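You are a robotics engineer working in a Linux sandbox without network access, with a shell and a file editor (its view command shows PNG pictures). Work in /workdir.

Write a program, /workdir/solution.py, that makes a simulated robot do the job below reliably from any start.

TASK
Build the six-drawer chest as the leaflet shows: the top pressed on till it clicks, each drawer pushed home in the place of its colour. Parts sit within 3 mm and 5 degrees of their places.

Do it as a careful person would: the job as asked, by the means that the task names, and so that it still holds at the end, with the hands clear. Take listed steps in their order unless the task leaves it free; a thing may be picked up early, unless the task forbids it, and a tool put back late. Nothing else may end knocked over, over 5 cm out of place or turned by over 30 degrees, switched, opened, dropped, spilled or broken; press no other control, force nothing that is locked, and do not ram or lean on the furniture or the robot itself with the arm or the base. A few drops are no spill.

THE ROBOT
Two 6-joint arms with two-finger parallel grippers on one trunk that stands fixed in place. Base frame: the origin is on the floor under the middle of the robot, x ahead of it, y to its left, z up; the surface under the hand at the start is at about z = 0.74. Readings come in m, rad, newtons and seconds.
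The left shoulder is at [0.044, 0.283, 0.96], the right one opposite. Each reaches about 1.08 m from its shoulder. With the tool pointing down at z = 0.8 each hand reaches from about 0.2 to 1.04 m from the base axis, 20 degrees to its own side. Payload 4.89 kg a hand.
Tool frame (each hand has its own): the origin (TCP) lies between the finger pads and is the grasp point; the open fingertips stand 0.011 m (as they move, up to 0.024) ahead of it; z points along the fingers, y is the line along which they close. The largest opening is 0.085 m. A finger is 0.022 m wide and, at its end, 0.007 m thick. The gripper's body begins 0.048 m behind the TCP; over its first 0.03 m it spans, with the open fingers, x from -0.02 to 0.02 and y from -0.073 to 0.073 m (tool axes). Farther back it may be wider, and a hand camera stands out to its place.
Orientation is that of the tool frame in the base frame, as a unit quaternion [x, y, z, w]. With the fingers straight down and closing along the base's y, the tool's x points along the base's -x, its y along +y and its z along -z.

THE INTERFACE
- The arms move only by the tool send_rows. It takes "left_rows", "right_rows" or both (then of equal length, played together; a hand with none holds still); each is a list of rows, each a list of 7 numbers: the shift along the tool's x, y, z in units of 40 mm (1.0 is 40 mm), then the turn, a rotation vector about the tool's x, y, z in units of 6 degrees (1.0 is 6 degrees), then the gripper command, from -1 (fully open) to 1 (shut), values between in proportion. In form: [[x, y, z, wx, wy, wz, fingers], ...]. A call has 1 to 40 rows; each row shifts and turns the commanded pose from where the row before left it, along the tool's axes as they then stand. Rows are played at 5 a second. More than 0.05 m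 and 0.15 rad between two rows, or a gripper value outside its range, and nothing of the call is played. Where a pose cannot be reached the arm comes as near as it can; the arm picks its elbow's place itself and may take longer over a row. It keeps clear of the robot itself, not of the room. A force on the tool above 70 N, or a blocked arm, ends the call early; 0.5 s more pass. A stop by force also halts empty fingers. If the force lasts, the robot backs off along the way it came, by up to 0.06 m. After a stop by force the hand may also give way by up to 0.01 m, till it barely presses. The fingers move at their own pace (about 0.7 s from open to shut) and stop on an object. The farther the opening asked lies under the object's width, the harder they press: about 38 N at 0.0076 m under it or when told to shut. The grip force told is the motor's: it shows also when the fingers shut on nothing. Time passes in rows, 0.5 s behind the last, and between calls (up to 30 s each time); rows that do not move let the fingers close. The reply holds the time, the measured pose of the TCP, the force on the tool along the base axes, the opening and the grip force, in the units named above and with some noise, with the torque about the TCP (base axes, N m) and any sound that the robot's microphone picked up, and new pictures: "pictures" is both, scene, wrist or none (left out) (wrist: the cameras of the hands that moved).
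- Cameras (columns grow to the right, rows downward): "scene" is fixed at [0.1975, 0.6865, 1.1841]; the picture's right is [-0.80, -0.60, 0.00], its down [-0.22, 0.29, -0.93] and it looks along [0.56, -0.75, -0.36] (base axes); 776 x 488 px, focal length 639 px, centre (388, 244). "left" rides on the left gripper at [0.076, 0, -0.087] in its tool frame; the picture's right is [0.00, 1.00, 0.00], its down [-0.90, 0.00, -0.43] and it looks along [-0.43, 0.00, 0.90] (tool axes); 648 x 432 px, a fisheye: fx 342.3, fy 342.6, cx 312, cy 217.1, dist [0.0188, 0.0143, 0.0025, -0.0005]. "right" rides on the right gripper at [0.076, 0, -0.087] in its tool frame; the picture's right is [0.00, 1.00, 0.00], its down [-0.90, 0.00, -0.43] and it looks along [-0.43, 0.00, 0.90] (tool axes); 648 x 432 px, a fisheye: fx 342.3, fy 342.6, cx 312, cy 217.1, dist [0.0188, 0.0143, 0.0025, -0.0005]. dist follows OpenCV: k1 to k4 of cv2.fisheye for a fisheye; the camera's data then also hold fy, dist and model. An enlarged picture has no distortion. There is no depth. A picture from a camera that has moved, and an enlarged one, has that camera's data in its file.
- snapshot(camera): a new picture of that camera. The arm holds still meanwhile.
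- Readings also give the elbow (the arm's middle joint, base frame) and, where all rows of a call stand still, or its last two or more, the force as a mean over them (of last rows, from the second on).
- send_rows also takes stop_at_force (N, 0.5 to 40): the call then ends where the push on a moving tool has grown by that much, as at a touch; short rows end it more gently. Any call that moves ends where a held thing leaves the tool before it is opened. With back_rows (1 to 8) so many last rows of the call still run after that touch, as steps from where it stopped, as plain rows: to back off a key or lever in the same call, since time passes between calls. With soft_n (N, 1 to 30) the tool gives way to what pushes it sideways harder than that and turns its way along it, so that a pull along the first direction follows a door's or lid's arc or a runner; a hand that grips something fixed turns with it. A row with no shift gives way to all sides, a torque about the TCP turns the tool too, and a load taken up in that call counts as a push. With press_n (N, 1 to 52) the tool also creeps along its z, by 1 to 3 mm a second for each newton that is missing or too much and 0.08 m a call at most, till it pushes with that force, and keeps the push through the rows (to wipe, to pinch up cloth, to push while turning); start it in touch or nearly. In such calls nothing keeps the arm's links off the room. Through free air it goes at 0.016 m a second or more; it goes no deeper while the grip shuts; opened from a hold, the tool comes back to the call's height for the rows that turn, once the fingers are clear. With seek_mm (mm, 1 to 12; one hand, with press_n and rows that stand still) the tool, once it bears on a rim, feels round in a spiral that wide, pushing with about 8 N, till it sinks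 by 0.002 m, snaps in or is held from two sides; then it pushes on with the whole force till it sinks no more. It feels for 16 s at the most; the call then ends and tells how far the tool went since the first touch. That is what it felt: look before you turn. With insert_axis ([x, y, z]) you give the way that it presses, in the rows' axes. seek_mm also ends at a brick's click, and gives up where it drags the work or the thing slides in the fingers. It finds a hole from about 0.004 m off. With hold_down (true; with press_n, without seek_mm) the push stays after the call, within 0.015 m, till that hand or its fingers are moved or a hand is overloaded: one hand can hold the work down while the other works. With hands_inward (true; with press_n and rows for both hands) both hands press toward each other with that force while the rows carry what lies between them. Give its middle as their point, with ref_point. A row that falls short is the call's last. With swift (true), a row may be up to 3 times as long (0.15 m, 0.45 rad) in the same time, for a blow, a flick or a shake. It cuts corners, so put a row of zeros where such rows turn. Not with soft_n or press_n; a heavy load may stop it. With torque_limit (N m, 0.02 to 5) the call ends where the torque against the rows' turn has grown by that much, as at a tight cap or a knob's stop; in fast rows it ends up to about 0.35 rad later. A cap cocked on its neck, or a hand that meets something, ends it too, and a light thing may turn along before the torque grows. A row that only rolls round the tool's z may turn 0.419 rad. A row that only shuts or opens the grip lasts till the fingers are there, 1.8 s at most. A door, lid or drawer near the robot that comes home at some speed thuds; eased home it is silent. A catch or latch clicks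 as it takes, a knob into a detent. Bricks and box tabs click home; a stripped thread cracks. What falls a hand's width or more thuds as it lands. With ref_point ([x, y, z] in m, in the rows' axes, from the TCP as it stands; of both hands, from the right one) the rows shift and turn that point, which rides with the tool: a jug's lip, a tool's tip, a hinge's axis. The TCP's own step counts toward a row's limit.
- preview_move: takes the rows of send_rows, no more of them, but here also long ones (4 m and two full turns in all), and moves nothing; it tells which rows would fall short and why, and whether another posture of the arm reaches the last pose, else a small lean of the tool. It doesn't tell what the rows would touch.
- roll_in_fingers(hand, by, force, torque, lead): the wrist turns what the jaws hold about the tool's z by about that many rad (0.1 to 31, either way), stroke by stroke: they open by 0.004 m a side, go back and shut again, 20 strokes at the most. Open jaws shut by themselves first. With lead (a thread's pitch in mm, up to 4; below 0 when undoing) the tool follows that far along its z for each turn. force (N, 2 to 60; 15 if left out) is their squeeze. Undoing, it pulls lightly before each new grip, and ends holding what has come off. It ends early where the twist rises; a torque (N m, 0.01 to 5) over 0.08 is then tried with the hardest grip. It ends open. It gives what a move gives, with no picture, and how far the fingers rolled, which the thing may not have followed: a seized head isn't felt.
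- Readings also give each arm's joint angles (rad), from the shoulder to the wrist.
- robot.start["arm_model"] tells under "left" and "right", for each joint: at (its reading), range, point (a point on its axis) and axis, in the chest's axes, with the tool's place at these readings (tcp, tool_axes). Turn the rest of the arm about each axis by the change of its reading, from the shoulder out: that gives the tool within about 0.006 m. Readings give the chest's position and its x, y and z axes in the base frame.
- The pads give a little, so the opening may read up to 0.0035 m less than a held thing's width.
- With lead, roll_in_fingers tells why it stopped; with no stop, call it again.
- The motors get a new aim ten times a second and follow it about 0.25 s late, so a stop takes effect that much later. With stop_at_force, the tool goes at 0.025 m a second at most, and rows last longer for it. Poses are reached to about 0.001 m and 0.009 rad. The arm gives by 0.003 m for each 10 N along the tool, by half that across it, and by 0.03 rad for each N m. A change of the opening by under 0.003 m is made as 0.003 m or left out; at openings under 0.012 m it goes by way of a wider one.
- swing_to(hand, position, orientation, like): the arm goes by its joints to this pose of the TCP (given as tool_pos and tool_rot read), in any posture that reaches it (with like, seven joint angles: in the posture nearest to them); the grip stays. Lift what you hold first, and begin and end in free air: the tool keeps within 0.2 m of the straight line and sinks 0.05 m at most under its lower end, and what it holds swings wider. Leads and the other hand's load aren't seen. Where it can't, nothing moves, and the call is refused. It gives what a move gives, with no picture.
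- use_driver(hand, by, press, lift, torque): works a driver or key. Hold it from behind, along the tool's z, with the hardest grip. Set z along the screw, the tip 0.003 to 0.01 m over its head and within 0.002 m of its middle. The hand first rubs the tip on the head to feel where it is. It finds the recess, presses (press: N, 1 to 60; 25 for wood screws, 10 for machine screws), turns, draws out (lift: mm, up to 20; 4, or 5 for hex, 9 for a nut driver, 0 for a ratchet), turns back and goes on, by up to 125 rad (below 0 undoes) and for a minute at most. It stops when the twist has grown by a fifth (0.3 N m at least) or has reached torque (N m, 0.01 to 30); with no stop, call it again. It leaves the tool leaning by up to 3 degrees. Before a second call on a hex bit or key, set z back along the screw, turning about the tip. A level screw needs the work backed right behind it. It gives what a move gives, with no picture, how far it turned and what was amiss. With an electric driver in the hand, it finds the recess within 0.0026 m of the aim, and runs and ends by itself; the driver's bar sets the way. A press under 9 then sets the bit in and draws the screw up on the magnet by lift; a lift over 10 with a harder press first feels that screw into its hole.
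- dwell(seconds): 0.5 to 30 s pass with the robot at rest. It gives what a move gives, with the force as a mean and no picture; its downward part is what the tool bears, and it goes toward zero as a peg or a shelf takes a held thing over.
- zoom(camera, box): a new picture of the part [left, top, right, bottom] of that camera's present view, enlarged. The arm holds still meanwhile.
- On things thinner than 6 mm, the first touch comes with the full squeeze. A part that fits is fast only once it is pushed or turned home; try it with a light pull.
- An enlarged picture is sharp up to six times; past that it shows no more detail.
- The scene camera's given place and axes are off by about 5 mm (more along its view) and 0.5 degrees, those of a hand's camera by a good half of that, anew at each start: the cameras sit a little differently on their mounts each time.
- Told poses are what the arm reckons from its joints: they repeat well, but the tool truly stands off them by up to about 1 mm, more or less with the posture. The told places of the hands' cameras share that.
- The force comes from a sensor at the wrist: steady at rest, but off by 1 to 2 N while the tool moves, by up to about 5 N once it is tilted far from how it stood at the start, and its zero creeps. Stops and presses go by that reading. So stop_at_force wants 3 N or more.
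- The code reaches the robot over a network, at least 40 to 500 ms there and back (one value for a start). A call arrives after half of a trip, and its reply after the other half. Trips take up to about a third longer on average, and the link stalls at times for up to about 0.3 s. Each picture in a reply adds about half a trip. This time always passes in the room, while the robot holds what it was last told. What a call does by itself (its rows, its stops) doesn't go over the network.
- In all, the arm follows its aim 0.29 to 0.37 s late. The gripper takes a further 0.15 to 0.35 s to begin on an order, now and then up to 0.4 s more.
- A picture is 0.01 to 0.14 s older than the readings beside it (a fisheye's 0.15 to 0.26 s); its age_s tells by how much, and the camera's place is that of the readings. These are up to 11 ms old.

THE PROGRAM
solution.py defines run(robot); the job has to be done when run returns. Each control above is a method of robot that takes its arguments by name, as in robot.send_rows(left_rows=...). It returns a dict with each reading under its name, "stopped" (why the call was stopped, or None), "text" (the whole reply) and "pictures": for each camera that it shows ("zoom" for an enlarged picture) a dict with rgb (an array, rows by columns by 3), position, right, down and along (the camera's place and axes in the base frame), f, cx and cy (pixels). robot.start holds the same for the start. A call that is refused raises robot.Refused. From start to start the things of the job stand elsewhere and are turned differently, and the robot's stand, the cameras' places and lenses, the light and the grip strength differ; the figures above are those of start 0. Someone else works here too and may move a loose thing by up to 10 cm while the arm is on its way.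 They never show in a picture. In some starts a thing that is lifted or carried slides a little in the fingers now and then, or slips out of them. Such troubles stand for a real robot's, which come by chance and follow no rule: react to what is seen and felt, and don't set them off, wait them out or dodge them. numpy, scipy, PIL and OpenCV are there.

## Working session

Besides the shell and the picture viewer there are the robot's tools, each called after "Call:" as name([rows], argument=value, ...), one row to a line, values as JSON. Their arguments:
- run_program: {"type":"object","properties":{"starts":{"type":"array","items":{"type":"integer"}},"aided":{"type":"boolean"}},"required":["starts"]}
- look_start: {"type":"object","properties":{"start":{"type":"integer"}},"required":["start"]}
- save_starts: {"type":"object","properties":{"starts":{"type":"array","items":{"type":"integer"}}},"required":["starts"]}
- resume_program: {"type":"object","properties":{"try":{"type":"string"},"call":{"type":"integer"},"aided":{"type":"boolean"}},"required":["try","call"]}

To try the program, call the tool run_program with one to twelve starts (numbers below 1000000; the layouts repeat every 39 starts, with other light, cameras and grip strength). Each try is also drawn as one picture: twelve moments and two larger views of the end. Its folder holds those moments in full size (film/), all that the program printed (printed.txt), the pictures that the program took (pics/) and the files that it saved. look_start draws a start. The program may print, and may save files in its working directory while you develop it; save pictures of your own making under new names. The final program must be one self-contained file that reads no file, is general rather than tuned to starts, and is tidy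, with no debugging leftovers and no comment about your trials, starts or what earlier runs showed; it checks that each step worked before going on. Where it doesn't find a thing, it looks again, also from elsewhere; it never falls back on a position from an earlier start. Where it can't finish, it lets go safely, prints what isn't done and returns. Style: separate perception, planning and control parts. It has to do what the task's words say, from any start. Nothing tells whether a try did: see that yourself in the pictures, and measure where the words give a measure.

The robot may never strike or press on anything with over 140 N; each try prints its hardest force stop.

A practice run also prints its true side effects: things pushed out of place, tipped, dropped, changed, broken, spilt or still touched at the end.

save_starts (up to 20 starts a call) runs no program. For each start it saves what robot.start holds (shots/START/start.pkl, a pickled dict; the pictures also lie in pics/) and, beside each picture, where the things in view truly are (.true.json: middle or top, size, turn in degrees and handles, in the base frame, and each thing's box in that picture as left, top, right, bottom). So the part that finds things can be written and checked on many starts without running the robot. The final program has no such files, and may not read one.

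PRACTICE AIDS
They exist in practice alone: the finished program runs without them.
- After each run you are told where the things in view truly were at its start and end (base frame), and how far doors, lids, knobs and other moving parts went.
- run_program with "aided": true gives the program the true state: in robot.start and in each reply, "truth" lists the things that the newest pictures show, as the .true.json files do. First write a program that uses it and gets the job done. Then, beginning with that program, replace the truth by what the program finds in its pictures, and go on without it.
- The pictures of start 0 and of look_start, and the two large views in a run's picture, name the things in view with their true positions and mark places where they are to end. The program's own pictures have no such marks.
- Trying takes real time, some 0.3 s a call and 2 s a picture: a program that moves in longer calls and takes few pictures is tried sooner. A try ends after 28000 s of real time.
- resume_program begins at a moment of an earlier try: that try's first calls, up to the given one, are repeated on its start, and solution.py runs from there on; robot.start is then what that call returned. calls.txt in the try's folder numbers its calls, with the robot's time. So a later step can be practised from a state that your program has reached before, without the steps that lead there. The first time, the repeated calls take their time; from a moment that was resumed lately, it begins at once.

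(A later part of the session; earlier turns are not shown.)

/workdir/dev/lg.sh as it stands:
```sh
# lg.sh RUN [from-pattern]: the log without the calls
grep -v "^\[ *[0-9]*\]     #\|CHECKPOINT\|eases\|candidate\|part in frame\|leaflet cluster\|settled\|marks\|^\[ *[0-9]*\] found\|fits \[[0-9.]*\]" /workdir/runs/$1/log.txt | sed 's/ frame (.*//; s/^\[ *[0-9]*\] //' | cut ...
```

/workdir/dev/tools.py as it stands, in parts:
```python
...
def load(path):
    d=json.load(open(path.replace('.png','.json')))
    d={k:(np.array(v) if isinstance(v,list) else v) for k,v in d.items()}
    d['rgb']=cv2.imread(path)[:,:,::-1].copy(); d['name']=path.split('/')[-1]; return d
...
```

```bash
cd /workdir; cat src/p5_job.py src/p6_handle.py
```

```text
# ======================================================================================
# The job
# ======================================================================================

KIT = {DRAWER: 6, UPRIGHT: 3, BACK: 1, TOP: 1, SHELF: 4}


class Cell:
    """Both arms and the scene: safe travel, and looking at things."""

    def __init__(self, robot):
        self.robot = robot
        self.arms = {hand: Arm(robot, hand) for hand in ("left", "right")}
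        self.left, self.right = self.arms.values()
        self.scene = Scene()

    def other(self, arm):
        return self.right if arm is self.left else self.left

    def clearance_for(self, arm):
        """A function that tells how clear the arm and its load would be at a tool pose."""
        obstacles = Boxes.joined([self.scene.obstacles(arm.held), self.scene.walls])
        neighbour = self.other(arm).boxes()

        def clearance(tool):
            load = [arm.held.shape.hull.at(tool @ arm.in_hand)] if arm.held else []
            moving = Boxes.joined([arm.boxes(tool), *load])
            return min(moving.clearance(obstacles), moving.clearance(neighbour) - 15)
        return clearance

    def route(self, arm, goal):
        return plan_route(arm.reach, arm.aim, goal, self.clearance_for(arm))

    def travel(self, arm, goal):
        corners = self.route(arm, goal)
        if corners is None and not self.other(arm).held:
            self.park(self.other(arm))
            corners = self.route(arm, goal)
        if corners is None:
            raise Trouble(f"the {arm.hand} arm has no free way to {goal[:3, 3].round()}")
        arm.move(*corners)

    def home(self, arm):
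        """Where an arm waits: out of the other's way, and the right one clear of the window."""
        middle = self.scene.frame.pose[1, 3] if self.scene.frame else 0
        return tool_pose((470, middle + (500 if arm is self.left else -280), 1120), 0, 0)

    def park(self, arm):
        home = self.home(arm)
        if np.linalg.norm(offset(arm.tool, home)[0]) > 10:
            corners = self.route(arm, home)
            if corners is None:
                raise Trouble(f"the {arm.hand} arm has no free way back")
            arm.move(*corners)

    def look(self, arm, points):
        blockers = Boxes.joined(gripper_boxes(each.opening).at(each.tool) for each in self.arms.values())
        return arm.camera.look(arm.tool, points, blockers)

    def viewpoints(self, arm, target, distances, yaw, pitch):
        """The poses from which the arm can view the target, the near ones in the given direction first."""
        clearance = self.clearance_for(arm)
        choices = sorted(itertools.product(spread(90, 15), range(0, 60, 10), distances),
                         key=lambda each: np.hypot((each[0] - yaw) / 2, each[1] - pitch) + each[2] / 4)
        tools = (viewing_pose(target, *choice) for choice in choices)
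        return (tool for tool in tools if arm.reach.spare(tool) > 10 and clearance(tool) > 15)

    def go_to_view(self, arm, target, distance, yaw=0, pitch=10):
        for tool in itertools.islice(self.viewpoints(arm, target, distance + np.array([0, 45, 90]), yaw, pitch), 10):
            corners = self.route(arm, tool)
            if corners:
                return arm.move(*corners)
        raise Trouble(f"the {arm.hand} camera finds no place to view {np.round(target)} from")

    def view_region(self, arm, middle, half_size, yaw=0, pitch=10):
        """A picture of a level rectangle."""
        self.go_to_view(arm, middle, 430, yaw, pitch)
        return self.look(arm, middle + grid((-1, 1), (-1, 1), (0,)) * (*half_size, 0))

    def nearer_arm(self, point):
        return self.left if point[1] > 0 else self.right


class Survey:
    """Finds the frame, calibrates the cameras on it, finds the parts and reads the leaflet."""

    def __init__(self, cell):
        self.cell, self.scene = cell, cell.scene

    def run(self):
        self.find_frame()
        self.calibrate()
        self.read_leaflet()
        self.find_parts()
        stands = [Boxes.spanning([span]).at(part.pose) for part in self.scene.parts for span in STANDS.get(part.shape, ())]
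        self.scene.stands = Boxes.joined(stands)

    def find_frame(self):
        cell = self.cell
        for y, yaw in ((-80, 0), (160, 0), (-260, 0), (-80, 30), (160, -30)):
            middle = np.array([820, y, self.scene.board_height])
            arm = cell.nearer_arm(middle)
            cell.park(cell.other(arm))
            view = cell.view_region(arm, middle + (0, 0, 50), (160, 200), yaw)
            poses = level_poses(FRAME, [view], middle, (160, 200), spread(20, 5))
            found = find(FRAME, [view], poses, 1, arm_error=(3, 0.3))
            if found:
                self.scene.frame = found[0]
                return
        raise Trouble("the chest's frame is not to be seen")

    def calibrate(self):
        """Views the frame from several sides, which tells both its place and the cameras' mounting."""
        cell, frame = self.cell, self.scene.frame
        middle = transform(frame.pose, (0, 0, 65))
        views = []
        for arm in (cell.right, cell.left):
            cell.park(cell.other(arm))
            tools = most_different(list(cell.viewpoints(arm, middle, [360], 0, 0)), 4)
            for tool in sorted(tools, key=lambda each: -arm.side * heading(each @ turn(y=180)), reverse=True):
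                cell.travel(arm, tool)
                views.append(cell.look(arm, frame.hull.corners()))
        freedom = {frame: ((6, 6, 6, FIXED, FIXED, 2), (0, 0, 0))}
        refine(views, [frame], freedom, (4, 4, *COARSE_TO_FINE, 0.12), arm_error=(0.3, 0.03), mount_error=(6, 0.4))
        debug_print("frame", describe(frame.pose), [round(support(frame, [view]), 2) for view in views])  # DBG
        debug_print("mounts", [describe(arm.camera.mount_error) for arm in cell.arms.values()])  # DBG
        if min(support(frame, views[:4]), support(frame, views[4:])) < FOUND:
            raise Trouble("the pictures of the frame do not agree")
        self.scene.datum = frame.pose

    def read_leaflet(self):
        """Reads the drawers' colours from two places, which also tells where the leaflet stands."""
        cell, frame = self.cell, self.scene.frame
        readings, sightlines = [], []
        for y, yaw in ((-250, 0), (-250, -30), (-400, 0), (-100, 0), (-250, 30), (100, 0), (300, 0), (300, 30)):
            middle = transform(frame.pose, (150, y, 40))
            arm = cell.nearer_arm(middle)
            cell.park(cell.other(arm))
            cell.go_to_view(arm, middle, 330, yaw, 30)
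            wide = cell.look(arm, middle + np.array([(0, -170, -40), (0, 170, 60)]))
            glimpse = read_leaflet(wide, least_fill=0.1)
            if not glimpse:
                continue
            spot = wide.pose[:3, 3] + 330 * wide.ray(glimpse[1])
            close = cell.look(arm, spot + np.array([(0, -55, 0), (0, 55, 0)]))
            reading = read_leaflet(close, least_fill=0.3)
            if reading:
                readings.append(reading[0])
                sightlines.append((close.pose[:3, 3], close.ray(reading[1])))
                if readings.count(reading[0]) == 2:
                    drawing = triangulate(sightlines)
                    self.scene.colours = reading[0]
                    self.scene.leaflet = Boxes.spanning([((-25, 200), (-190, 190), (-50, 220))]).at(pose(drawing))
                    debug_print("leaflet", reading[0], drawing.round())  # DBG
                    return
        raise Trouble("the leaflet's drawing of the finished chest cannot be read")

    def find_parts(self):
        """Looks all over the board, from other sides as long as a loose part is missing."""
        cell, scene = self.cell, self.scene
        scene.parts = scene.built_in()
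        scene.surveyed = False
        views = []
        for yaw, x in ((0, -80), (35, -40), (-35, -120), (0, -180)):
            for y in (-380, -220, -40, 180, 340):
                middle = transform(scene.frame.pose, (x, y, 20))
                arm = cell.nearer_arm(middle)
                cell.park(cell.other(arm))
                views.append(cell.view_region(arm, middle, (170, 170), yaw))
            missing = self.search(views)
            if not missing:
                scene.surveyed = True
                return
        raise Trouble("not to be seen: " + ", ".join(missing))

    def search(self, views):
        """Adds the parts that the views show and the scene lacks; gives the names of those still missing."""
        scene, missing = self.scene, []
        for shape, count in KIT.items():
            count -= sum(part.shape is shape for part in scene.parts)
            if count:
                middle = transform(scene.frame.pose, (-70, 0, RISER_HEIGHT if shape is SHELF else 0))
                found = []
                for yaws in (spread(180, 5)[:-1],) if shape is DRAWER else (spread(15, 5), spread(90, 5)[:-1]):
                    if len(found) < count:
                        poses = level_poses(shape, views, middle, (220, 520), heading(scene.frame.pose) + yaws)
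                        found += find(shape, views, poses, count - len(found), scene.bodies + found)
                scene.parts += found
                missing += [shape.name] * (count - len(found))
                debug_print("found", [(each.name, describe(inverse(scene.frame.pose) @ each.pose)) for each in found])  # DBG
        return missing
class Handler:
    """Takes parts up, measures them in the fingers, hands them over and puts them down."""

    HOVER = 55.0

    def __init__(self, cell):
        self.cell, self.scene = cell, cell.scene

    def room(self, arm, tool, opening, part):
        """How clear the arm would be of the scene, but for the part, and of the other arm at its home."""
        boxes, other = arm.boxes(tool, opening), self.cell.other(arm)
        return min(boxes.clearance(self.scene.obstacles(part)), boxes.clearance(self.scene.walls) - 14,
                   boxes.clearance(other.boxes(self.cell.home(other))) - 35)

    def ease_at(self, arm, part, tools, opening):
        """How easily the arm can work on the part at the tool poses; negative if it cannot."""
        spare = min(arm.reach.spare(tool) for tool in tools)
        if spare < 0:
            return spare
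        return min(spare / 8, min(self.room(arm, tool, opening, part) for tool in tools) - 1, 6)

    def ease(self, arm, part, grip, places):
        """How easily the arm can take the part by this grip and bring it to the places."""
        ease = self.ease_at(arm, part, [shift(z=z) @ part.pose @ grip.tool for z in (0, 18, 36, self.HOVER)], grip.opening)
        if ease > 0 and places:
            ease = min(ease, self.ease_at(arm, part, [place @ grip.tool for place in places], grip.width + 10))
        return ease

    def easiest(self, parts, grips, places):
        """The arm, part and grip that suit best, or None; of equals, the arm on whose side the part lies."""
        ways = list(itertools.product(self.cell.arms.values(), parts, grips))
        eases = [self.ease(*way, places) * (1 + way[0].side * way[1].centre[1] / 5000) for way in ways]
        debug_print("  eases", np.round(eases, 1).tolist() if len(eases) < 20 else max(eases))  # DBG
        return ways[np.argmax(eases)] if ways and max(eases) > 0 else None

    def still_there(self, arm, part):
        """Looks at a resting part once more; tells whether it is where it was thought to be."""
        view, others = self.cell.look(arm, part.hull.corners()), self.scene.without(part)
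        seen = Body(part.shape, part.pose)
        refine([view], [seen], resting_freedom(seen), COARSE_TO_FINE, others)
        rating = support(seen, [view], others, least=0.1)
        debug_print("  still there", part.name, round(rating, 2), describe(inverse(part.pose) @ seen.pose))  # DBG
        debug_draw("there " + part.name, [view], [seen], others)  # DBG
        if rating >= FOUND:
            if len(part.shape.marks):
                right_way_round(seen, [view], others)
            part.pose = seen.pose
        return rating >= FOUND

    def close_in(self, arm, part, grip):
        """From above the part, goes down and grips it."""
        goal = part.pose @ grip.tool
        above = shift(z=arm.tool[2, 3] - goal[2, 3]) @ goal
        arm.move(above)
        if arm.feel(goal, force=6, step=5):
            arm.move(above, step=15)
            raise Trouble(f"the fingers met something on their way down to the {part.name}")
        arm.grasp(part, grip)

    def pick(self, arm, part, grip):
        cell, planned = self.cell, part.pose
        cell.park(cell.other(arm))
        arm.set_opening(grip.opening)
        cell.travel(arm, shift(z=self.HOVER) @ part.pose @ grip.tool)
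        if not self.still_there(arm, part) or np.linalg.norm(offset(planned, part.pose)[0]) > 10:
            raise Trouble(f"the {part.name} is no longer where it was")
        self.close_in(arm, part, grip)
        arm.move(shift(z=self.HOVER) @ arm.aim, step=12)
        self.measure(arm, part.hull.corners())

    def release(self, arm, opening, away):
        arm.let_go(opening)
        arm.move(pose(away) @ arm.aim, step=15)

    def lower(self, arm, place):
        """Brings the held part from above to a place near the board, feeling for what may have come to lie there."""
        above = arm.tool_for(shift(z=max(self.scene.board_height + 48 - place[2, 3], 0)) @ place)
        self.cell.travel(arm, above)
        if arm.feel(arm.tool_for(place), force=5, step=5):
            arm.move(above, step=15)
            raise Trouble(f"the {arm.held.name} met something on its way down")

    def put_down(self, arm, place):
        part = arm.held
        self.lower(arm, shift(z=RACK_HEIGHT + 6) @ place)
        self.measure(arm, part.hull.corners())
        arm.settle(shift(z=RACK_HEIGHT + 4) @ place, part.shape.inner[[0, -1]], (1, 0.5, 1.5))
        self.set_down(arm, place[2, 3])

    def set_down(self, arm, height):
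        """Lowers the held part straight down till it rests, at that height at the lowest, and lets go."""
        part = arm.held
        arm.feel(shift(z=height - 1 - part.pose[2, 3]) @ arm.aim, force=4, step=3)
        self.release(arm, arm.grip.opening, (0, 0, self.HOVER))
        part.pose = shift(*part.pose[:2, 3], height) @ turn(z=heading(part.pose))

    def put_back(self, arm):
        """Returns the held part to where it was taken from; failing that, sets it down below the hand."""
        try:
            self.put_down(arm, arm.taken_from)
        except Trouble:
            if arm.held:
                self.set_down(arm, arm.taken_from[2, 3])

    def hand_over(self, giver, place, grip):
        """Passes a plate to the other hand, which grips it from the other end."""
        part, taker = giver.held, self.cell.other(giver)
        self.cell.travel(giver, giver.tool_for(place))
        taker.set_opening(grip.opening)
        self.cell.travel(taker, shift(z=self.HOVER) @ part.pose @ turn(z=180) @ grip.tool)
        self.gauge(giver, part.hull.corners(), taker)
        part.pose = part.pose @ turn(z=180)
        giver.hold(part)
        self.close_in(taker, part, grip)
        taker.taken_from = giver.taken_from
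        self.release(giver, giver.grip.opening, (0, 0, self.HOVER))
        self.cell.park(giver)

    def gauge(self, arm, points, helper=None):
        """Measures the held part, and checks that it still sits in the fingers well enough to be built in."""
        self.measure(arm, points, helper)
        distance, angle = offset(arm.grip.tool, inverse(arm.in_hand))
        if np.linalg.norm(distance) > 8 or np.linalg.norm(angle) > 12:
            raise Trouble(f"the {arm.held.name} sits askew in the fingers")

    def measure(self, arm, points, helper=None):
        """Measures the held part against the chest, in pictures of the given points."""
        part, scene, chest = arm.held, self.scene, self.scene.chest()
        views = [self.cell.look(each, points) for each in (arm, helper) if each]
        seen = Body(part.shape, part.pose)
        rating = fit_held(seen, arm.tool, chest, views, scene.loose(part))
        debug_print("  gauge", part.name, round(rating, 2), "moved", describe(inverse(part.pose) @ seen.pose), "frame", describe(chest.pose))  # DBG
        debug_print("        part in frame", describe(inverse(chest.pose) @ seen.pose))  # DBG
        debug_draw("gauge " + part.name, views, [seen, chest], scene.loose(part))  # DBG
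        if rating < FOUND:
            raise Trouble(f"the {part.name} is not seen where the fingers should have it")
        scene.move_frame(chest.pose)
        part.pose = seen.pose
        arm.hold(part)

    def move_drawer(self, drawers, places):
        """Puts one of the drawers at the first of the places that a hand can bring it to, and gives it."""
        for grips in drawer_grips():
            able = [drawer for drawer in drawers if self.easiest([drawer], grips, [])]
            for place in places if able else ():
                way = self.easiest(able, grips, [place, shift(z=self.HOVER) @ place])
                if way:
                    self.pick(*way)
                    self.put_down(way[0], place)
                    return way[1]
        raise Trouble(f"no hand can move a {drawers[0].name} from where it lies")
```

```bash
cd /workdir; cat src/p7_build.py src/dbg.py dev/replay.py
```

```text
class Builder:
    """Carries out the steps of the leaflet."""

    ATTEMPTS = 5
    SEATED = (2.0, 2.5)             # the most that a part may be seen off its seat, in mm and degrees

    def __init__(self, cell, survey):
        self.cell, self.scene, self.survey, self.handler = cell, cell.scene, survey, Handler(cell)

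    def at(self, relative):
        return self.scene.frame.pose @ relative

    def carry_out(self, step):
        """Builds one part in; after trouble it frees the hands, looks at all parts afresh and tries again."""
        fetch, insert = {UPRIGHT: (self.fetch_upright, self.insert_plate), BACK: (self.fetch_back, self.insert_plate),
                         TOP: (self.fetch_top, self.insert_top), SHELF: (self.fetch_shelf, self.feed_in),
                         DRAWER: (self.fetch_drawer, self.feed_in)}[step.shape]
        for _ in range(self.ATTEMPTS):
            try:
                arm = fetch(step)
                part = arm.held
                checkpoint(self.cell, "fetched")  # DBG
                try:
                    insert(arm, step)
                except Lost as lost:
                    if np.linalg.norm(offset(self.at(step.seat), part.pose)[0]) > 125:
                        raise
                    print(f"{step.title}: {lost} at its place")
                    self.handler.release(arm, arm.grip.opening, 50 * step.outward)
                return self.bring_home(arm, part, step)
            except Trouble as trouble:
                print(f"{step.title}: {trouble}")
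                debug_print("TROUBLE", trouble)  # DBG
                if STOP_AT_TROUBLE: raise  # DBG
                self.stand_down()
                self.survey.find_parts()
        raise Trouble(f"{step.title} did not go in")

    def stand_down(self):
        """Puts back what a hand holds, and brings both hands away from the work."""
        for arm in self.cell.arms.values():
            if arm.held:
                self.handler.put_back(arm)
        for arm in self.cell.arms.values():
            self.cell.park(arm)

    def fetch(self, step, grips, places, parts=None):
        """Takes up a part for the step by one of the grips, such that it can reach the places relative to its seat."""
        parts = parts or [part for part in self.scene.loose() if step.suits(part)]
        way = self.handler.easiest(parts, grips, [self.at(step.seat) @ place for place in places])
        if way:
            self.handler.pick(*way)
        return way and way[0]

    def fetch_upright(self, step):
        return self.needed(self.fetch(step, [plate_grip(UPRIGHT, 0, 45)], [shift(z=z) for z in (0, 134)]))

    def fetch_back(self, step):
        """The hand that reaches the rack passes the sheet to the one that reaches the back of the frame."""
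        giver = self.needed(self.fetch(step, [plate_grip(BACK, -45, 45)], []))
        meeting = shift(650, 0, self.scene.board_height + 150) @ turn(z=-90 * giver.side)
        self.handler.hand_over(giver, meeting, plate_grip(BACK, -33, 50))
        return self.cell.other(giver)

    def fetch_top(self, step):
        grips = [top_grip(side, pitch) for side in (-1, 1) for pitch in (0, 12, 24)]
        return self.needed(self.fetch(step, grips, [shift(z=z) for z in (0, 25)]))

    def fetch_shelf(self, step):
        self.clear_lane(step)
        return self.needed(self.fetch(step, [shelf_grip(35)], feeding_path(step)))

    def fetch_drawer(self, step):
        """A drawer that no hand can take the right way round is first put down in front of the chest."""
        grips = [drawer_grip(18, 0, 25, opening) for opening in (68, 61)]
        drawers = self.clear_lane(step) or [part for part in self.scene.loose() if step.suits(part)]
        arm = self.fetch(step, grips, feeding_path(step), drawers)
        if not arm:
            places = [self.at(shift(-160, -10) @ turn(z=yaw) @ shift(-52)) for yaw in (0, 25, -25, 50, -50)]
            drawer = self.handler.move_drawer(drawers, self.scene.free_places(places, drawers))
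            arm = self.fetch(step, grips, feeding_path(step), [drawer])
        return self.needed(arm)

    @staticmethod
    def needed(arm):
        if not arm:
            raise Trouble("no hand can take the part where it lies and bring it to its place")
        return arm

    def clear_lane(self, step):
        """Moves aside the drawers that lie in front of the step's opening, but for one that is to go in there."""
        space = lane(step).at(self.scene.frame.pose)
        blocking = [part for part in self.scene.loose() if part.shape is DRAWER and part.hull.clearance(space) < 0]
        wanted = [part for part in blocking if step.suits(part)][:1]
        for drawer in blocking:
            if drawer not in wanted:
                places = self.scene.free_places([self.at(place) for place in spare_places()], [drawer], space)
                self.handler.move_drawer([drawer], places)
        return wanted

    def insert_plate(self, arm, step):
        part, handler = arm.held, self.handler
        seat = step.seat if arm is self.cell.right or step.shape is UPRIGHT else step.seat @ turn(z=180)
        self.thread(arm, seat)
        # The fingers cannot follow the back sheet quite to the floor; it slides down the last bit by itself.
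        lowest = -1.5 if step.shape is UPRIGHT else next(
            (z for z in range(40) if handler.room(arm, arm.tool_for(self.at(seat) @ shift(z=z)), 14, part) > 1.5), 40)
        met = arm.feel(arm.tool_for(self.at(seat) @ shift(z=lowest)), force=8, step=5)
        debug_print("  down", lowest, met, describe(inverse(self.at(seat)) @ part.pose), arm.force)  # DBG
        handler.release(arm, arm.grip.width + 12, (0, 0, 40))

    def thread(self, arm, seat):
        """Threads the held plate into its two grooves, one corner after the other."""
        part, helper = arm.held, self.cell.other(arm)
        half = part.shape.solid.halves[:, 0].max()
        corners = np.array([(-half, 0, 0), (half, 0, 0)])
        tilt = np.degrees(1.75 / half)

        def entering(along, aside, height, tilt):
            return self.at(seat) @ shift(along, aside, POST_TOP - FLOOR + height) @ about(corners[0], turn(y=-tilt))

        self.cell.travel(arm, arm.tool_for(entering(0, 0, 18, tilt)))
        across = -helper.side * (80 if part.shape is UPRIGHT else 40)
        self.cell.go_to_view(helper, entering(0, 0, 30, 0)[:3, 3], 300, across, 40)
        region = transform(entering(0, 0, 0, 0), grid((-half - 15, half + 15), (-15, 15), (-30, 125)))
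        self.handler.gauge(arm, region, helper)
        for aside in (0, 0, 0.4, -0.4, 0.8, -0.8):
            arm.move(arm.tool_for(entering(0.7, aside, 4, tilt)), step=10)
            self.handler.gauge(arm, region, helper)
            arm.settle(entering(0.7, aside, 3, tilt), corners, (0.4, 0.25, 0.6))
            stages = ((0.7, -4.5, tilt), (-0.7, -4.5, tilt), (-0.3, -7, 0), (0, -20, 0))
            met = arm.feel(*(arm.tool_for(entering(along, aside, height, lean)) for along, height, lean in stages), force=3.5, step=1)
            debug_print("  threaded", not met, transform(inverse(entering(0, 0, 0, 0)) @ part.pose, corners).round(2).tolist(), arm.force)  # DBG
            if not met:
                return
            arm.move(shift(z=entering(0, 0, 8, 0)[2, 3] - part.pose[2, 3]) @ arm.aim, step=4)
            self.handler.gauge(arm, region, helper)
        raise Trouble(f"the {part.name} does not go into its grooves")

    def insert_top(self, arm, step):
        """Lowers the top onto its two pins."""
        part, helper = arm.held, self.cell.other(arm)
        holes = grid((-57.3,), (-65.8, 65.8), (0,))
        region = transform(self.at(step.seat), grid((-65, 65), (-85, 85), (-50, 25)))
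        self.cell.travel(arm, arm.tool_for(self.at(step.seat) @ shift(z=24)))
        self.cell.go_to_view(helper, self.at(step.seat)[:3, 3], 300, -80 * helper.side, 40)
        for x, y in ((0, 0), (0, 0), (0.6, 0), (-0.6, 0), (0, 0.6), (0, -0.6)):
            self.handler.gauge(arm, region, helper)
            arm.settle(self.at(step.seat) @ shift(x, y, 11), holes, (0.5, 0.5, 1))
            arm.feel(arm.tool_for(self.at(step.seat) @ shift(x, y, -2)), force=5, step=1)
            debug_print("  down", describe(inverse(self.at(step.seat)) @ part.pose), arm.force)  # DBG
            self.handler.gauge(arm, region, helper)
            if np.abs(transform(inverse(self.at(step.seat)) @ part.pose, holes) - holes).max() < 3:
                return self.handler.release(arm, arm.grip.opening, (0, 0, 40))
            arm.move(shift(z=15) @ arm.aim, step=5)
        raise Trouble("the top does not go onto its pins")

    def feed_in(self, arm, step):
        """Feeds a shelf or a drawer into its opening, as far as the fingers can follow."""
        part = arm.held
        start, ready, *inward = feeding_path(step)
        region = transform(self.at(step.seat), grid((-110, 0), (-60, 60), (-12, 75)))
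        self.handler.lower(arm, self.at(step.seat) @ start)
        for aside, higher in ((0, 0), (0, 0), (0, 1), (0, -1), (0.8, 0), (-0.8, 0)):
            self.handler.gauge(arm, region)
            opening = self.at(step.seat) @ shift(0, aside, higher)
            arm.settle(opening @ ready, grid((0, 112), (0,), (0,)), (1, 0.5, 0.7))
            met = arm.feel(*(arm.tool_for(opening @ place) for place in inward), force=4, step=3)
            debug_print("  slid", met, describe(inverse(self.at(step.seat)) @ part.pose), arm.force)  # DBG
            if not met:
                arm.feel(shift(z=0.3 - inward[-1][2, 3] - higher) @ arm.aim, force=3, step=2)
                return self.handler.release(arm, arm.grip.opening, (-55, 0, 10))
            arm.move(shift(x=(opening @ start)[0, 3] - part.pose[0, 3]) @ arm.aim, step=5)
        raise Trouble(f"the {part.name} does not go into its opening")

    def standing_out(self, arm, part, step):
        """How far a part is seen to stand out of its seat, or None if it is not seen on its way into it."""
        scene, seat = self.scene, self.at(step.seat)
        if part.shape in (UPRIGHT, BACK) and part.pose[:3, 0] @ seat[:3, 0] < 0:
            part.pose = part.pose @ turn(z=180)
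        expected = float(np.clip(offset(seat, part.pose)[0] @ step.outward, 0, 70))
        distances = [0 if part.shape is BACK else expected, *range(0, 72, 8)]
        front = part.shape.edges[:, :3][part.shape.edges[:, :3] @ step.outward > (part.shape.edges[:, :3] @ step.outward).max() - 45]
        region = np.vstack([transform(seat @ pose(out * step.outward), front) for out in (-15, expected + 15)])
        for yaw in (None, 0, -35 * arm.side, 35 * arm.side):
            if yaw is not None:
                self.cell.go_to_view(arm, region.mean(0), 260, yaw, 30)
            chest, seen = scene.chest(part), Body(part.shape, seat)
            views = [self.cell.look(arm, region)]
            rating = fit_inserted(seen, step.seat, step.outward, distances, chest, views, scene.loose(part))
            distance, angle = offset(chest.pose @ step.seat, seen.pose)
            out = distance @ step.outward
            debug_print("  seat", part.name, round(rating, 2), describe(inverse(chest.pose @ step.seat) @ seen.pose), "frame", describe(chest.pose))  # DBG
            debug_draw("seat " + part.name, views, [seen, chest], scene.loose(part))  # DBG
            if rating >= FOUND and np.all(np.less([np.linalg.norm(distance - out * step.outward), np.linalg.norm(angle)], (2.8, 4))):
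                scene.move_frame(chest.pose)
                part.pose = seen.pose
                return out
        return None

    def bring_home(self, arm, part, step):
        """Pushes a part till it is seen to sit in its place, and the top till it clicks as well."""
        fast = part.shape is not TOP
        for attempt in range(4):
            out = self.standing_out(arm, part, step)
            if out is None:
                raise Trouble(f"the {part.name} is not seen in its place")
            if out <= self.SEATED[0] and fast:
                part.seat = step.seat
                return self.scene.move_frame(self.scene.frame.pose)
            fast |= self.push(arm, part, step, out, attempt)
        raise Trouble(f"the {part.name} does not go home")

    def push(self, arm, part, step, out, attempt):
        """Pushes a part home with the shut fingers, harder at each attempt; tells whether it clicked."""
        def tool(distance):
            return self.at(step.seat) @ pose(distance * step.outward) @ touch

        touch = max(pushing_poses(part.shape), key=lambda each: round(min(
            self.handler.ease_at(arm, part, [self.at(step.seat) @ pose(distance * step.outward) @ each
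                                             for distance in (0, out + 20)], 0), 2), 1))
        arm.set_opening(0)
        self.cell.travel(arm, tool(out + 20))
        arm.feel(tool(3), force=5 + 3 * attempt, step=4)
        met = arm.feel(tool(-0.7), force=4 + 3 * attempt, step=1)
        debug_print("  pushed", met, (inverse(self.at(step.seat)) @ arm.tool @ inverse(touch))[:3, 3].round(1), arm.force)  # DBG
        clicked = arm.clicked
        if part.shape is TOP and not clicked:
            clicked = arm.press((0, 0, -15 - 4 * attempt), force=40)
        part.pose = self.at(step.seat)
        arm.move(tool(55), step=15)
        arm.set_opening(68)
        return clicked


def run(robot):
    robot = debug_robot(robot)  # DBG
    cell = Cell(robot)
    survey = Survey(cell)
    builder = Builder(cell, survey)
    if STATE: restore(cell, STATE)  # DBG
    else:  # DBG
        survey.run()
    checkpoint(cell, "surveyed")  # DBG
    for step in leaflet_steps(cell.scene.colours):
        if any(np.allclose(part.seat[:3, 3], step.seat[:3, 3]) for part in cell.scene.built_in()): continue  # DBG
        debug_print("STEP", step.title, step.colour)  # DBG
        builder.carry_out(step)
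        checkpoint(cell, "placed")  # DBG
    for arm in cell.arms.values():
        cell.park(arm)
import time as _time
_T0 = _time.time()
def debug_print(*a):
    with open("log.txt", "a") as f: print(f"[{_time.time()-_T0:4.0f}]", *a, file=f)
def describe(m):
    return "(%.2f %.2f %.2f | %.2f %.2f %.2f)" % (*m[:3, 3], *Rotation.from_matrix(m[:3, :3]).as_euler("xyz", degrees=True))
_N = [0]
def overlay(view, bodies, others=()):
    im = ((view.rgb[:, :, ::-1] / 255.) ** 0.8 * 255).astype(np.uint8).copy()
    for b in bodies:
        s = Sighting(view, b, [*bodies, *others])
        if not len(s.edges): continue
        pts, across, off, st, w = s.measure(0.2)
        ok = ((np.abs(off) < 1.6 * w[:, None]) & (st > 0)).any(1)
        for q, k in zip(view.project(pts)[0], ok):
            cv2.circle(im, tuple(((q - 0.5) * 16).astype(int)), 8, (0, 255, 0) if k else (255, 0, 255), -1, cv2.LINE_AA, 4)
    return im
def debug_draw(tag, views, bodies, others=()):
    _N[0] += 1
    cv2.imwrite(f"d{_N[0]:03d}_{tag.replace(' ', '_')}.jpg", np.hstack([overlay(v, bodies, others) for v in views]), [cv2.IMWRITE_JPEG_QUALITY, 92])
import pickle as _pickle, base64 as _b64
VERBOSE = [False]
def debug_reply(arm, reply):
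    extra = [l for l in reply["text"].split("\n") if not l.startswith(("left_", "right_", "time:", "chest ", "left joints allow", "right joints allow"))]
    extra = [l for l in extra if not l.startswith("stops so far")]
    if any("leant" in l for l in extra): print("LEANT", arm.robot.n, extra)
    if VERBOSE[0] or extra or reply["stopped"]:
        d, a = offset(arm.aim, arm.tool)
        debug_print(f"    #{arm.robot.n} t={reply['time']:.0f}", arm.hand, arm.tool[:3, 3].round(1), "err", (arm.tool[:3, 3] - arm.aim[:3, 3]).round(1), a.round(1), "F", arm.force.round(1), "T", reply[arm.hand + "_ft_torque"], "gap", round(arm.opening, 1), "|", " / ".join(extra)[:400])
class Counting:
    def __init__(s, robot, n=0):
        s._r = robot; s.n = n; s.start = dict(robot.start); s.Refused = robot.Refused; s.last = robot.start
    def __getattr__(s, name):
        f = getattr(s._r, name)
        def call(*a, **k):
            s.n += 1; s.last = f(*a, **k); return s.last
        return call
SHAPES = lambda: {s.name: s for s in (FRAME, UPRIGHT, BACK, TOP, SHELF, DRAWER)}
def checkpoint(b, tag):
    sc = b.scene; bodies = sc.bodies
    st = dict(n=b.robot.n, tag=tag, bodies=[(x.shape.name, x.pose, x.colour, x.seat) for x in bodies], colours=sc.colours, datum=sc.datum, stands=(sc.stands.centres, sc.stands.axes, sc.stands.halves),
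              leaflet=(sc.leaflet.centres, sc.leaflet.axes, sc.leaflet.halves), model=b.robot.start["arm_model"],
              arms={h: (a.aim, a.command, a.camera.mount_error, bodies.index(a.held) if a.held else None, a.in_hand, a.grip and (a.grip.tool, a.grip.width, a.grip.opening)) for h, a in b.arms.items()})
    _pickle.dump(st, open(f"state_{b.robot.n:04d}.pkl", "wb"))
    debug_print(f"CHECKPOINT call {b.robot.n} t={b.robot.last.get('time')} {tag}")
def restore(b, st):
    bodies = [Body(SHAPES()[n], p, c, s) for n, p, c, s in st["bodies"]]
    sc = b.scene; sc.frame, sc.parts, sc.colours, sc.leaflet, sc.surveyed = bodies[0], bodies[1:], st["colours"], Boxes(*st["leaflet"]), True
    sc.datum = st.get("datum", sc.frame.pose)
    if "stands" in st: sc.stands = Boxes(*st["stands"])
    for h, (aim, cmd, me, held, inh, grip) in st["arms"].items():
        a = b.arms[h]; a.aim, a.command, a.camera.mount_error, a.in_hand = aim, cmd, me, inh
        a.grip = grip and Grip(*grip)
        a.held = bodies[held] if held is not None else None
STATE = None
STOP_AT_TROUBLE = False
def debug_robot(robot):
    r = Counting(robot, STATE["n"] if STATE else 0)
    if STATE: r.start["arm_model"] = STATE["model"]
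    return r
"""offline replay of the fits of a (non-resumed) run"""
exec(open('/workdir/dev/lib.py').read())
import re, os
def load_state(run,n):
    st=pickle.load(open(f'/workdir/runs/{run}/state_{n:04d}.pkl','rb'))
    sc=Scene(); bodies=[Body(SHAPES()[a],p,c,s) for a,p,c,s in st['bodies']]
    sc.frame,sc.parts,sc.colours,sc.datum=bodies[0],bodies[1:],st['colours'],st['datum']
    cams={}
    for h,v in st['arms'].items(): cams[h]=FakeCam(); cams[h].mount_error=v[2]
    return sc,cams,st,bodies
def zoom_map(run):
    calls=[int(l.split()[0]) for l in open(f'/workdir/runs/{run}/calls.txt') if l.strip().endswith('zoom')]
    files=sorted(zooms(run),key=lambda f:int(os.path.basename(f).split('_')[0]))
    return dict(zip(calls[-len(files):],files))
def events(run):
    """(kind, name, step title, [(call, hand, gap)], previous checkpoint, next 'placed' checkpoint, line)"""
    lines=open(f'/workdir/runs/{run}/log.txt').read().split('\n'); out=[]; n=0; gap={}; hand=None; title=None; prev=None
    zs=zoom_map(run)
    for i,l in enumerate(lines):
        m=re.search(r'#(\d+) t=\d+ (\w+) .* gap ([\d.]+)',l)
        if m: n=int(m[1]); hand=m[2]; gap[hand]=float(m[3]); continue
        m=re.search(r'CHECKPOINT call (\d+)',l)
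        if m: prev=int(m[1])
        m=re.search(r'STEP (the .*) (\w+)$',l)
        if m: title=m[1]
        m=re.search(r'\]   (seat|gauge|still there) ([a-z ]+) [\d.]+',l)
        if m:
            calls=[]
            while n+1 in zs and (not calls or m[1]=='gauge'): n+=1; calls.append(n)
            nxt=next((int(re.search(r'call (\d+)',k)[1]) for k in lines[i:] if 'CHECKPOINT' in k and 'placed' in k),None)
            out.append(dict(kind=m[1],name=m[2],title=title,calls=calls,gap=dict(gap),hand=hand,prev=prev,next=nxt,line=l))
    return out
def views_of(run,e,cams,holder=None):
    zs=zoom_map(run); first=holder or e['hand']; hands=[first,'left' if first=='right' else 'right']
    vs=[loadv(zs[c],cams[h],e['gap'].get(h,85)) for c,h in zip(e['calls'],hands)]
    B=Boxes.joined(v.blockers for v in vs)
    for v in vs: v.blockers=B
    return vs
def held_by(st): return next(h for h,v in st['arms'].items() if v[3] is not None)
```

```bash
cd /workdir; cat dev/lib.py; sh dev/lg.sh 014_start1 | sed -n '/STEP the back/,$p' | head -70
```

```text
"""offline access to the program's parts"""
import glob, json, sys, pickle, time
for _f in sorted(glob.glob('/workdir/src/p[0-9]_*.py'))+['/workdir/src/dbg.py']:
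    exec(compile(open(_f).read(), _f, 'exec'))
np.set_printoptions(precision=2, suppress=True, linewidth=160)
class FakeCam:
    def __init__(s, c=None):
        s.mount_error = np.eye(4) if c is None else pose(np.array(c[:3])*1000) @ turn(*np.degrees(c[3:]))
ON_TOOL = pose((76,0,-87), Rotation.from_matrix(np.array([[0,1,0],[-.9026,0,-.4305],[-.4305,0,.9026]]).T).as_matrix())
def loadv(path, cam, gap=85):
    d = json.load(open(path.replace('.png', '.json'))); d['rgb'] = cv2.imread(path)[:, :, ::-1].copy()
    v = View(d, cam, None); v.tool = v.told @ inverse(ON_TOOL); v.blockers = gripper_boxes(gap).at(v.tool); return v
def tile(ims, cols, out='/tmp/m.png', size=None):
    if size: ims=[cv2.resize(i,(size,size*i.shape[0]//i.shape[1]),interpolation=cv2.INTER_AREA) for i in ims]
    h=max(i.shape[0] for i in ims); w=max(i.shape[1] for i in ims)
    ims=[cv2.copyMakeBorder(i,0,h-i.shape[0]+3,0,w-i.shape[1]+3,cv2.BORDER_CONSTANT) for i in ims]
    while len(ims)%cols: ims.append(ims[0]*0)
    cv2.imwrite(out,np.vstack([np.hstack(ims[i:i+cols]) for i in range(0,len(ims),cols)]))
def debug_print(*a): print(*a)
def zooms(run): return sorted(glob.glob(f'/workdir/runs/{run}/pics/*_zoom.png'))
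STEP the back sheet grey
  still there back sheet 1.0 (-0.66 -0.01 0.24 | 0.04 0.01 -0.03)
  gauge back sheet 0.96 moved (5.50 -0.13 5.60 | 0.09 -4.14 0.05)
  gauge back sheet 0.87 moved (-1.34 -0.48 -2.66 | -0.09 1.98 0.03)
    fits [0.55, 0.84]
  gauge back sheet 0.84 moved (-3.94 -0.19 -9.04 | -0.20 2.23 0.23)
TROUBLE the back sheet sits askew in the fingers
  still there back sheet 0.47 (0.74 -2.50 -0.17 | -0.41 0.04 -1.10)
TROUBLE the back sheet is no longer where it was
```

```bash
cd /workdir; for s in 0 2 3; do echo == $s; sh dev/lg.sh 014_start$s | grep "seat\|TROUBLE" | awk '{$1=$1};1' | cut -c1-90; done
```

```text
== 0
seat upright 0.95 (-0.75 -0.43 -0.02 | -0.04 -0.05 -0.05)
seat upright 0.87 (-0.46 -0.58 -0.69 | -0.09 0.22 0.09)
seat upright 0.9 (-0.12 -0.55 0.10 | -0.03 -0.16 0.03)
seat back sheet 0.99 (-0.17 0.35 0.16 | -0.02 0.17 0.06)
seat top 0.99 (0.45 -0.09 1.28 | 0.04 -0.13 0.06)
seat top 0.98 (0.10 -0.68 0.13 | -0.02 -0.01 -0.01)
seat shelf 0.95 (-28.62 -0.71 0.84 | 0.01 -0.00 0.37)
seat shelf 0.92 (2.47 -0.69 0.78 | -0.02 -0.01 0.29)
seat shelf 0.93 (-28.46 -0.02 1.00 | 0.02 0.01 -0.25)
seat shelf 0.89 (3.53 -0.20 0.81 | -0.01 -0.02 -0.00)
seat shelf 0.96 (-26.86 -0.82 -0.76 | 0.05 0.01 -0.01)
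seat shelf 0.96 (3.07 -0.76 -0.27 | -0.03 0.10 0.33)
seat shelf 0.95 (-26.02 -0.35 -1.06 | 0.05 0.02 -0.03)
seat shelf 0.95 (2.89 -0.21 -0.57 | 0.03 0.02 0.18)
seat yellow drawer 0.99 (-43.62 -0.25 -1.92 | 0.04 -0.03 -0.23)
seat yellow drawer 0.98 (0.83 0.41 -1.15 | 0.04 -0.53 -0.04)
seat blue drawer 0.99 (-42.85 -0.58 -1.92 | 0.02 -0.06 -0.01)
seat blue drawer 0.99 (1.66 -0.93 -1.23 | 0.16 -0.63 0.31)
seat blue drawer 1.0 (-43.32 -0.22 -0.76 | -0.00 -0.10 -0.02)
seat blue drawer 0.93 (-0.43 -0.75 0.09 | 0.06 0.35 0.22)
seat red drawer 1.0 (-42.85 -0.51 -0.65 | 0.05 -0.10 0.19)
seat red drawer 0.96 (-0.75 -0.41 0.05 | -0.05 0.22 0.17)
seat red drawer 1.0 (-43.91 -0.18 1.58 | 0.02 -0.06 0.40)
seat red drawer 0.8 (1.17 -1.05 1.49 | 0.09 0.82 0.57)
seat yellow drawer 1.0 (-43.84 -0.70 1.42 | 0.06 -0.14 0.13)
seat yellow drawer 0.89 (-6.36 0.05 1.73 | 0.04 0.11 0.74)
seat yellow drawer 0.88 (4.56 -0.02 1.25 | -0.04 0.71 -0.42)
== 2
seat upright 0.99 (0.37 -0.04 0.15 | -0.01 0.37 -0.03)
seat upright 0.88 (-0.46 0.27 -0.44 | -0.07 0.07 0.12)
seat upright 0.91 (-0.65 -0.37 -0.16 | 0.04 -0.01 -0.05)
seat back sheet 0.99 (-0.34 0.54 0.72 | 0.07 0.26 0.02)
seat top 0.98 (0.27 0.20 0.68 | -0.03 -0.01 0.14)
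seat top 0.96 (-0.01 -0.02 -0.06 | 0.04 0.08 0.17)
seat shelf 0.92 (-28.34 0.77 0.93 | -0.01 -0.03 0.11)
seat shelf 0.91 (2.39 0.55 0.97 | 0.04 0.02 0.11)
seat shelf 0.82 (-28.58 0.49 1.04 | 0.01 -0.03 -0.49)
seat shelf 0.88 (2.62 0.05 0.89 | -0.02 0.01 0.48)
seat shelf 0.97 (-27.63 0.81 -0.70 | -0.00 -0.02 -0.05)
seat shelf 0.95 (2.72 0.28 -0.28 | -0.05 0.04 0.14)
TROUBLE the shelf sits askew in the fingers
seat shelf 0.9 (-27.17 -0.21 -0.81 | 0.03 -0.01 0.20)
seat shelf 0.85 (2.51 -0.33 -0.36 | -0.01 0.03 0.11)
seat yellow drawer 0.98 (-43.23 0.34 -1.77 | -0.00 -0.01 -0.46)
seat yellow drawer 0.81 (-0.11 0.08 -1.02 | 0.05 -0.58 -0.23)
seat blue drawer 0.98 (-43.50 0.23 -1.75 | 0.05 -0.00 0.13)
seat blue drawer 0.98 (1.12 -0.42 -1.15 | -0.01 -0.58 0.05)
seat blue drawer 0.99 (-43.79 -0.49 -0.55 | -0.06 -0.02 -0.15)
seat blue drawer 0.96 (-0.50 -0.14 0.32 | -0.02 0.25 0.05)
seat red drawer 0.99 (-41.94 -0.83 -0.92 | 0.03 -0.01 -0.26)
seat red drawer 0.97 (-3.86 -0.03 -0.29 | -0.00 0.45 -0.29)
seat red drawer 0.86 (-0.63 0.08 0.42 | 0.03 0.23 -0.36)
seat red drawer 1.0 (-43.61 -0.31 1.53 | -0.07 -0.07 0.23)
seat red drawer 0.99 (3.29 0.52 1.54 | -0.04 0.14 -0.27)
seat yellow drawer 0.99 (-43.81 1.10 1.51 | 0.15 -0.03 -0.09)
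seat yellow drawer 0.88 (4.45 -0.20 1.25 | -0.09 0.87 -0.16)
== 3
seat upright 0.98 (0.39 -0.09 0.17 | 0.04 0.38 0.06)
seat upright 0.94 (0.39 0.31 -0.10 | 0.02 0.50 0.32)
seat upright 0.92 (-0.09 -0.50 0.05 | 0.01 -0.38 0.08)
seat back sheet 0.95 (-0.17 -0.21 2.15 | -0.24 -0.10 -0.00)
seat back sheet 0.93 (-0.93 0.56 0.99 | 0.22 0.30 -0.08)
seat top 0.9 (-0.34 0.27 1.14 | 0.05 0.04 -0.03)
seat top 0.89 (-0.18 -0.03 -0.00 | 0.02 -0.08 -0.10)
TROUBLE the shelf slipped out of the left hand
seat shelf 0.96 (-27.05 -0.30 1.02 | 0.01 -0.00 0.18)
seat shelf 0.95 (2.84 -0.28 0.82 | 0.02 0.01 0.07)
seat shelf 1.0 (-28.56 0.38 0.90 | -0.06 -0.00 0.30)
seat shelf 0.97 (2.04 0.62 0.72 | -0.03 0.01 0.16)
seat shelf 0.95 (-27.73 0.98 -0.85 | 0.01 0.02 -0.27)
seat shelf 0.97 (3.13 0.36 -0.39 | 0.01 0.03 -0.10)
seat shelf 0.96 (-26.82 -0.18 -0.59 | 0.05 0.03 0.12)
seat shelf 0.96 (3.46 -0.12 -0.29 | -0.06 0.05 0.01)
seat yellow drawer 1.0 (-44.54 0.51 -1.84 | 0.02 -0.08 -0.01)
seat yellow drawer 0.99 (1.40 0.37 -1.27 | 0.01 -0.55 -0.28)
seat blue drawer 0.99 (-44.29 0.53 -1.84 | 0.01 -0.08 -0.14)
seat blue drawer 0.89 (-4.24 -0.42 0.50 | -0.01 0.82 0.27)
seat blue drawer 0.91 (-4.58 -0.47 0.53 | 0.00 0.76 -0.10)
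seat blue drawer 0.88 (-5.06 -0.53 0.54 | -0.05 0.86 0.18)
TROUBLE the blue drawer does not go home
```

```bash
cd /workdir; grep -h "left the tool" runs/014_start*/log.txt | cut -c1-400 | head; nproc; free -g | head -2; python3 - <<'E'
import json,glob
for s in (0,7,13):
    names=set()
    for f in glob.glob(f'shots/{s}/pics/*.true.json'):
        d=json.load(open(f))
        for t in (d if isinstance(d,list) else d.get('things',d)):
            names.add(t['name'] if isinstance(t,dict) else t)
    print(s,sorted(names))
E
ls /tmp/*.py 2>/dev/null
```

```text
[1167]     #439 t=847 right [674.2 -36.7 882.9] err [0. 0. 0.] [0. 0. 0.] F [-0.4  0.4  0.8] T [-0.1, -0.01, -0.01] gap 0.0 | stopped in row 1 (right hand): the held thing left the tool; the commanded pose is now the measured one
[ 584]     #199 t=422 left [671.6 360.  833. ] err [0. 0. 0.] [0. 0. 0.] F [0.  0.5 1. ] T [-0.09, 0.09, -0.11] gap 40.0 | stopped in row 7 (left hand): the held thing left the tool; the commanded pose is now the measured one
[ 164]     #48 t=111 left [901.8 262.9 920. ] err [0. 0. 0.] [0. 0. 0.] F [ 2.   0.8 -4.3] T [-0.12, -0.21, -0.2] gap 0.0 | stopped in row 7 (left hand): the held thing left the tool; the commanded pose is now the measured one
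2
               total        used        free      shared  buff/cache   available
Mem:               3           0           3           0           0           3
0 ['back sheet', 'chest frame', 'chest shelf', 'chest top', 'ribbed upright', 'small blue drawer', 'small red drawer', 'small yellow drawer']
7 ['back sheet', 'chest shelf', 'chest top', 'ribbed upright', 'small blue drawer', 'small red drawer', 'small yellow drawer']
13 ['back sheet', 'chest frame', 'chest shelf', 'chest top', 'ribbed upright', 'small blue drawer', 'small red drawer', 'small yellow drawer']
/tmp/a.py
/tmp/c.py
/tmp/d.py
/tmp/n.py
/tmp/r.py
/tmp/reach.py
/tmp/t.py
/tmp/u.py
/tmp/v.py
/tmp/v2.py
```

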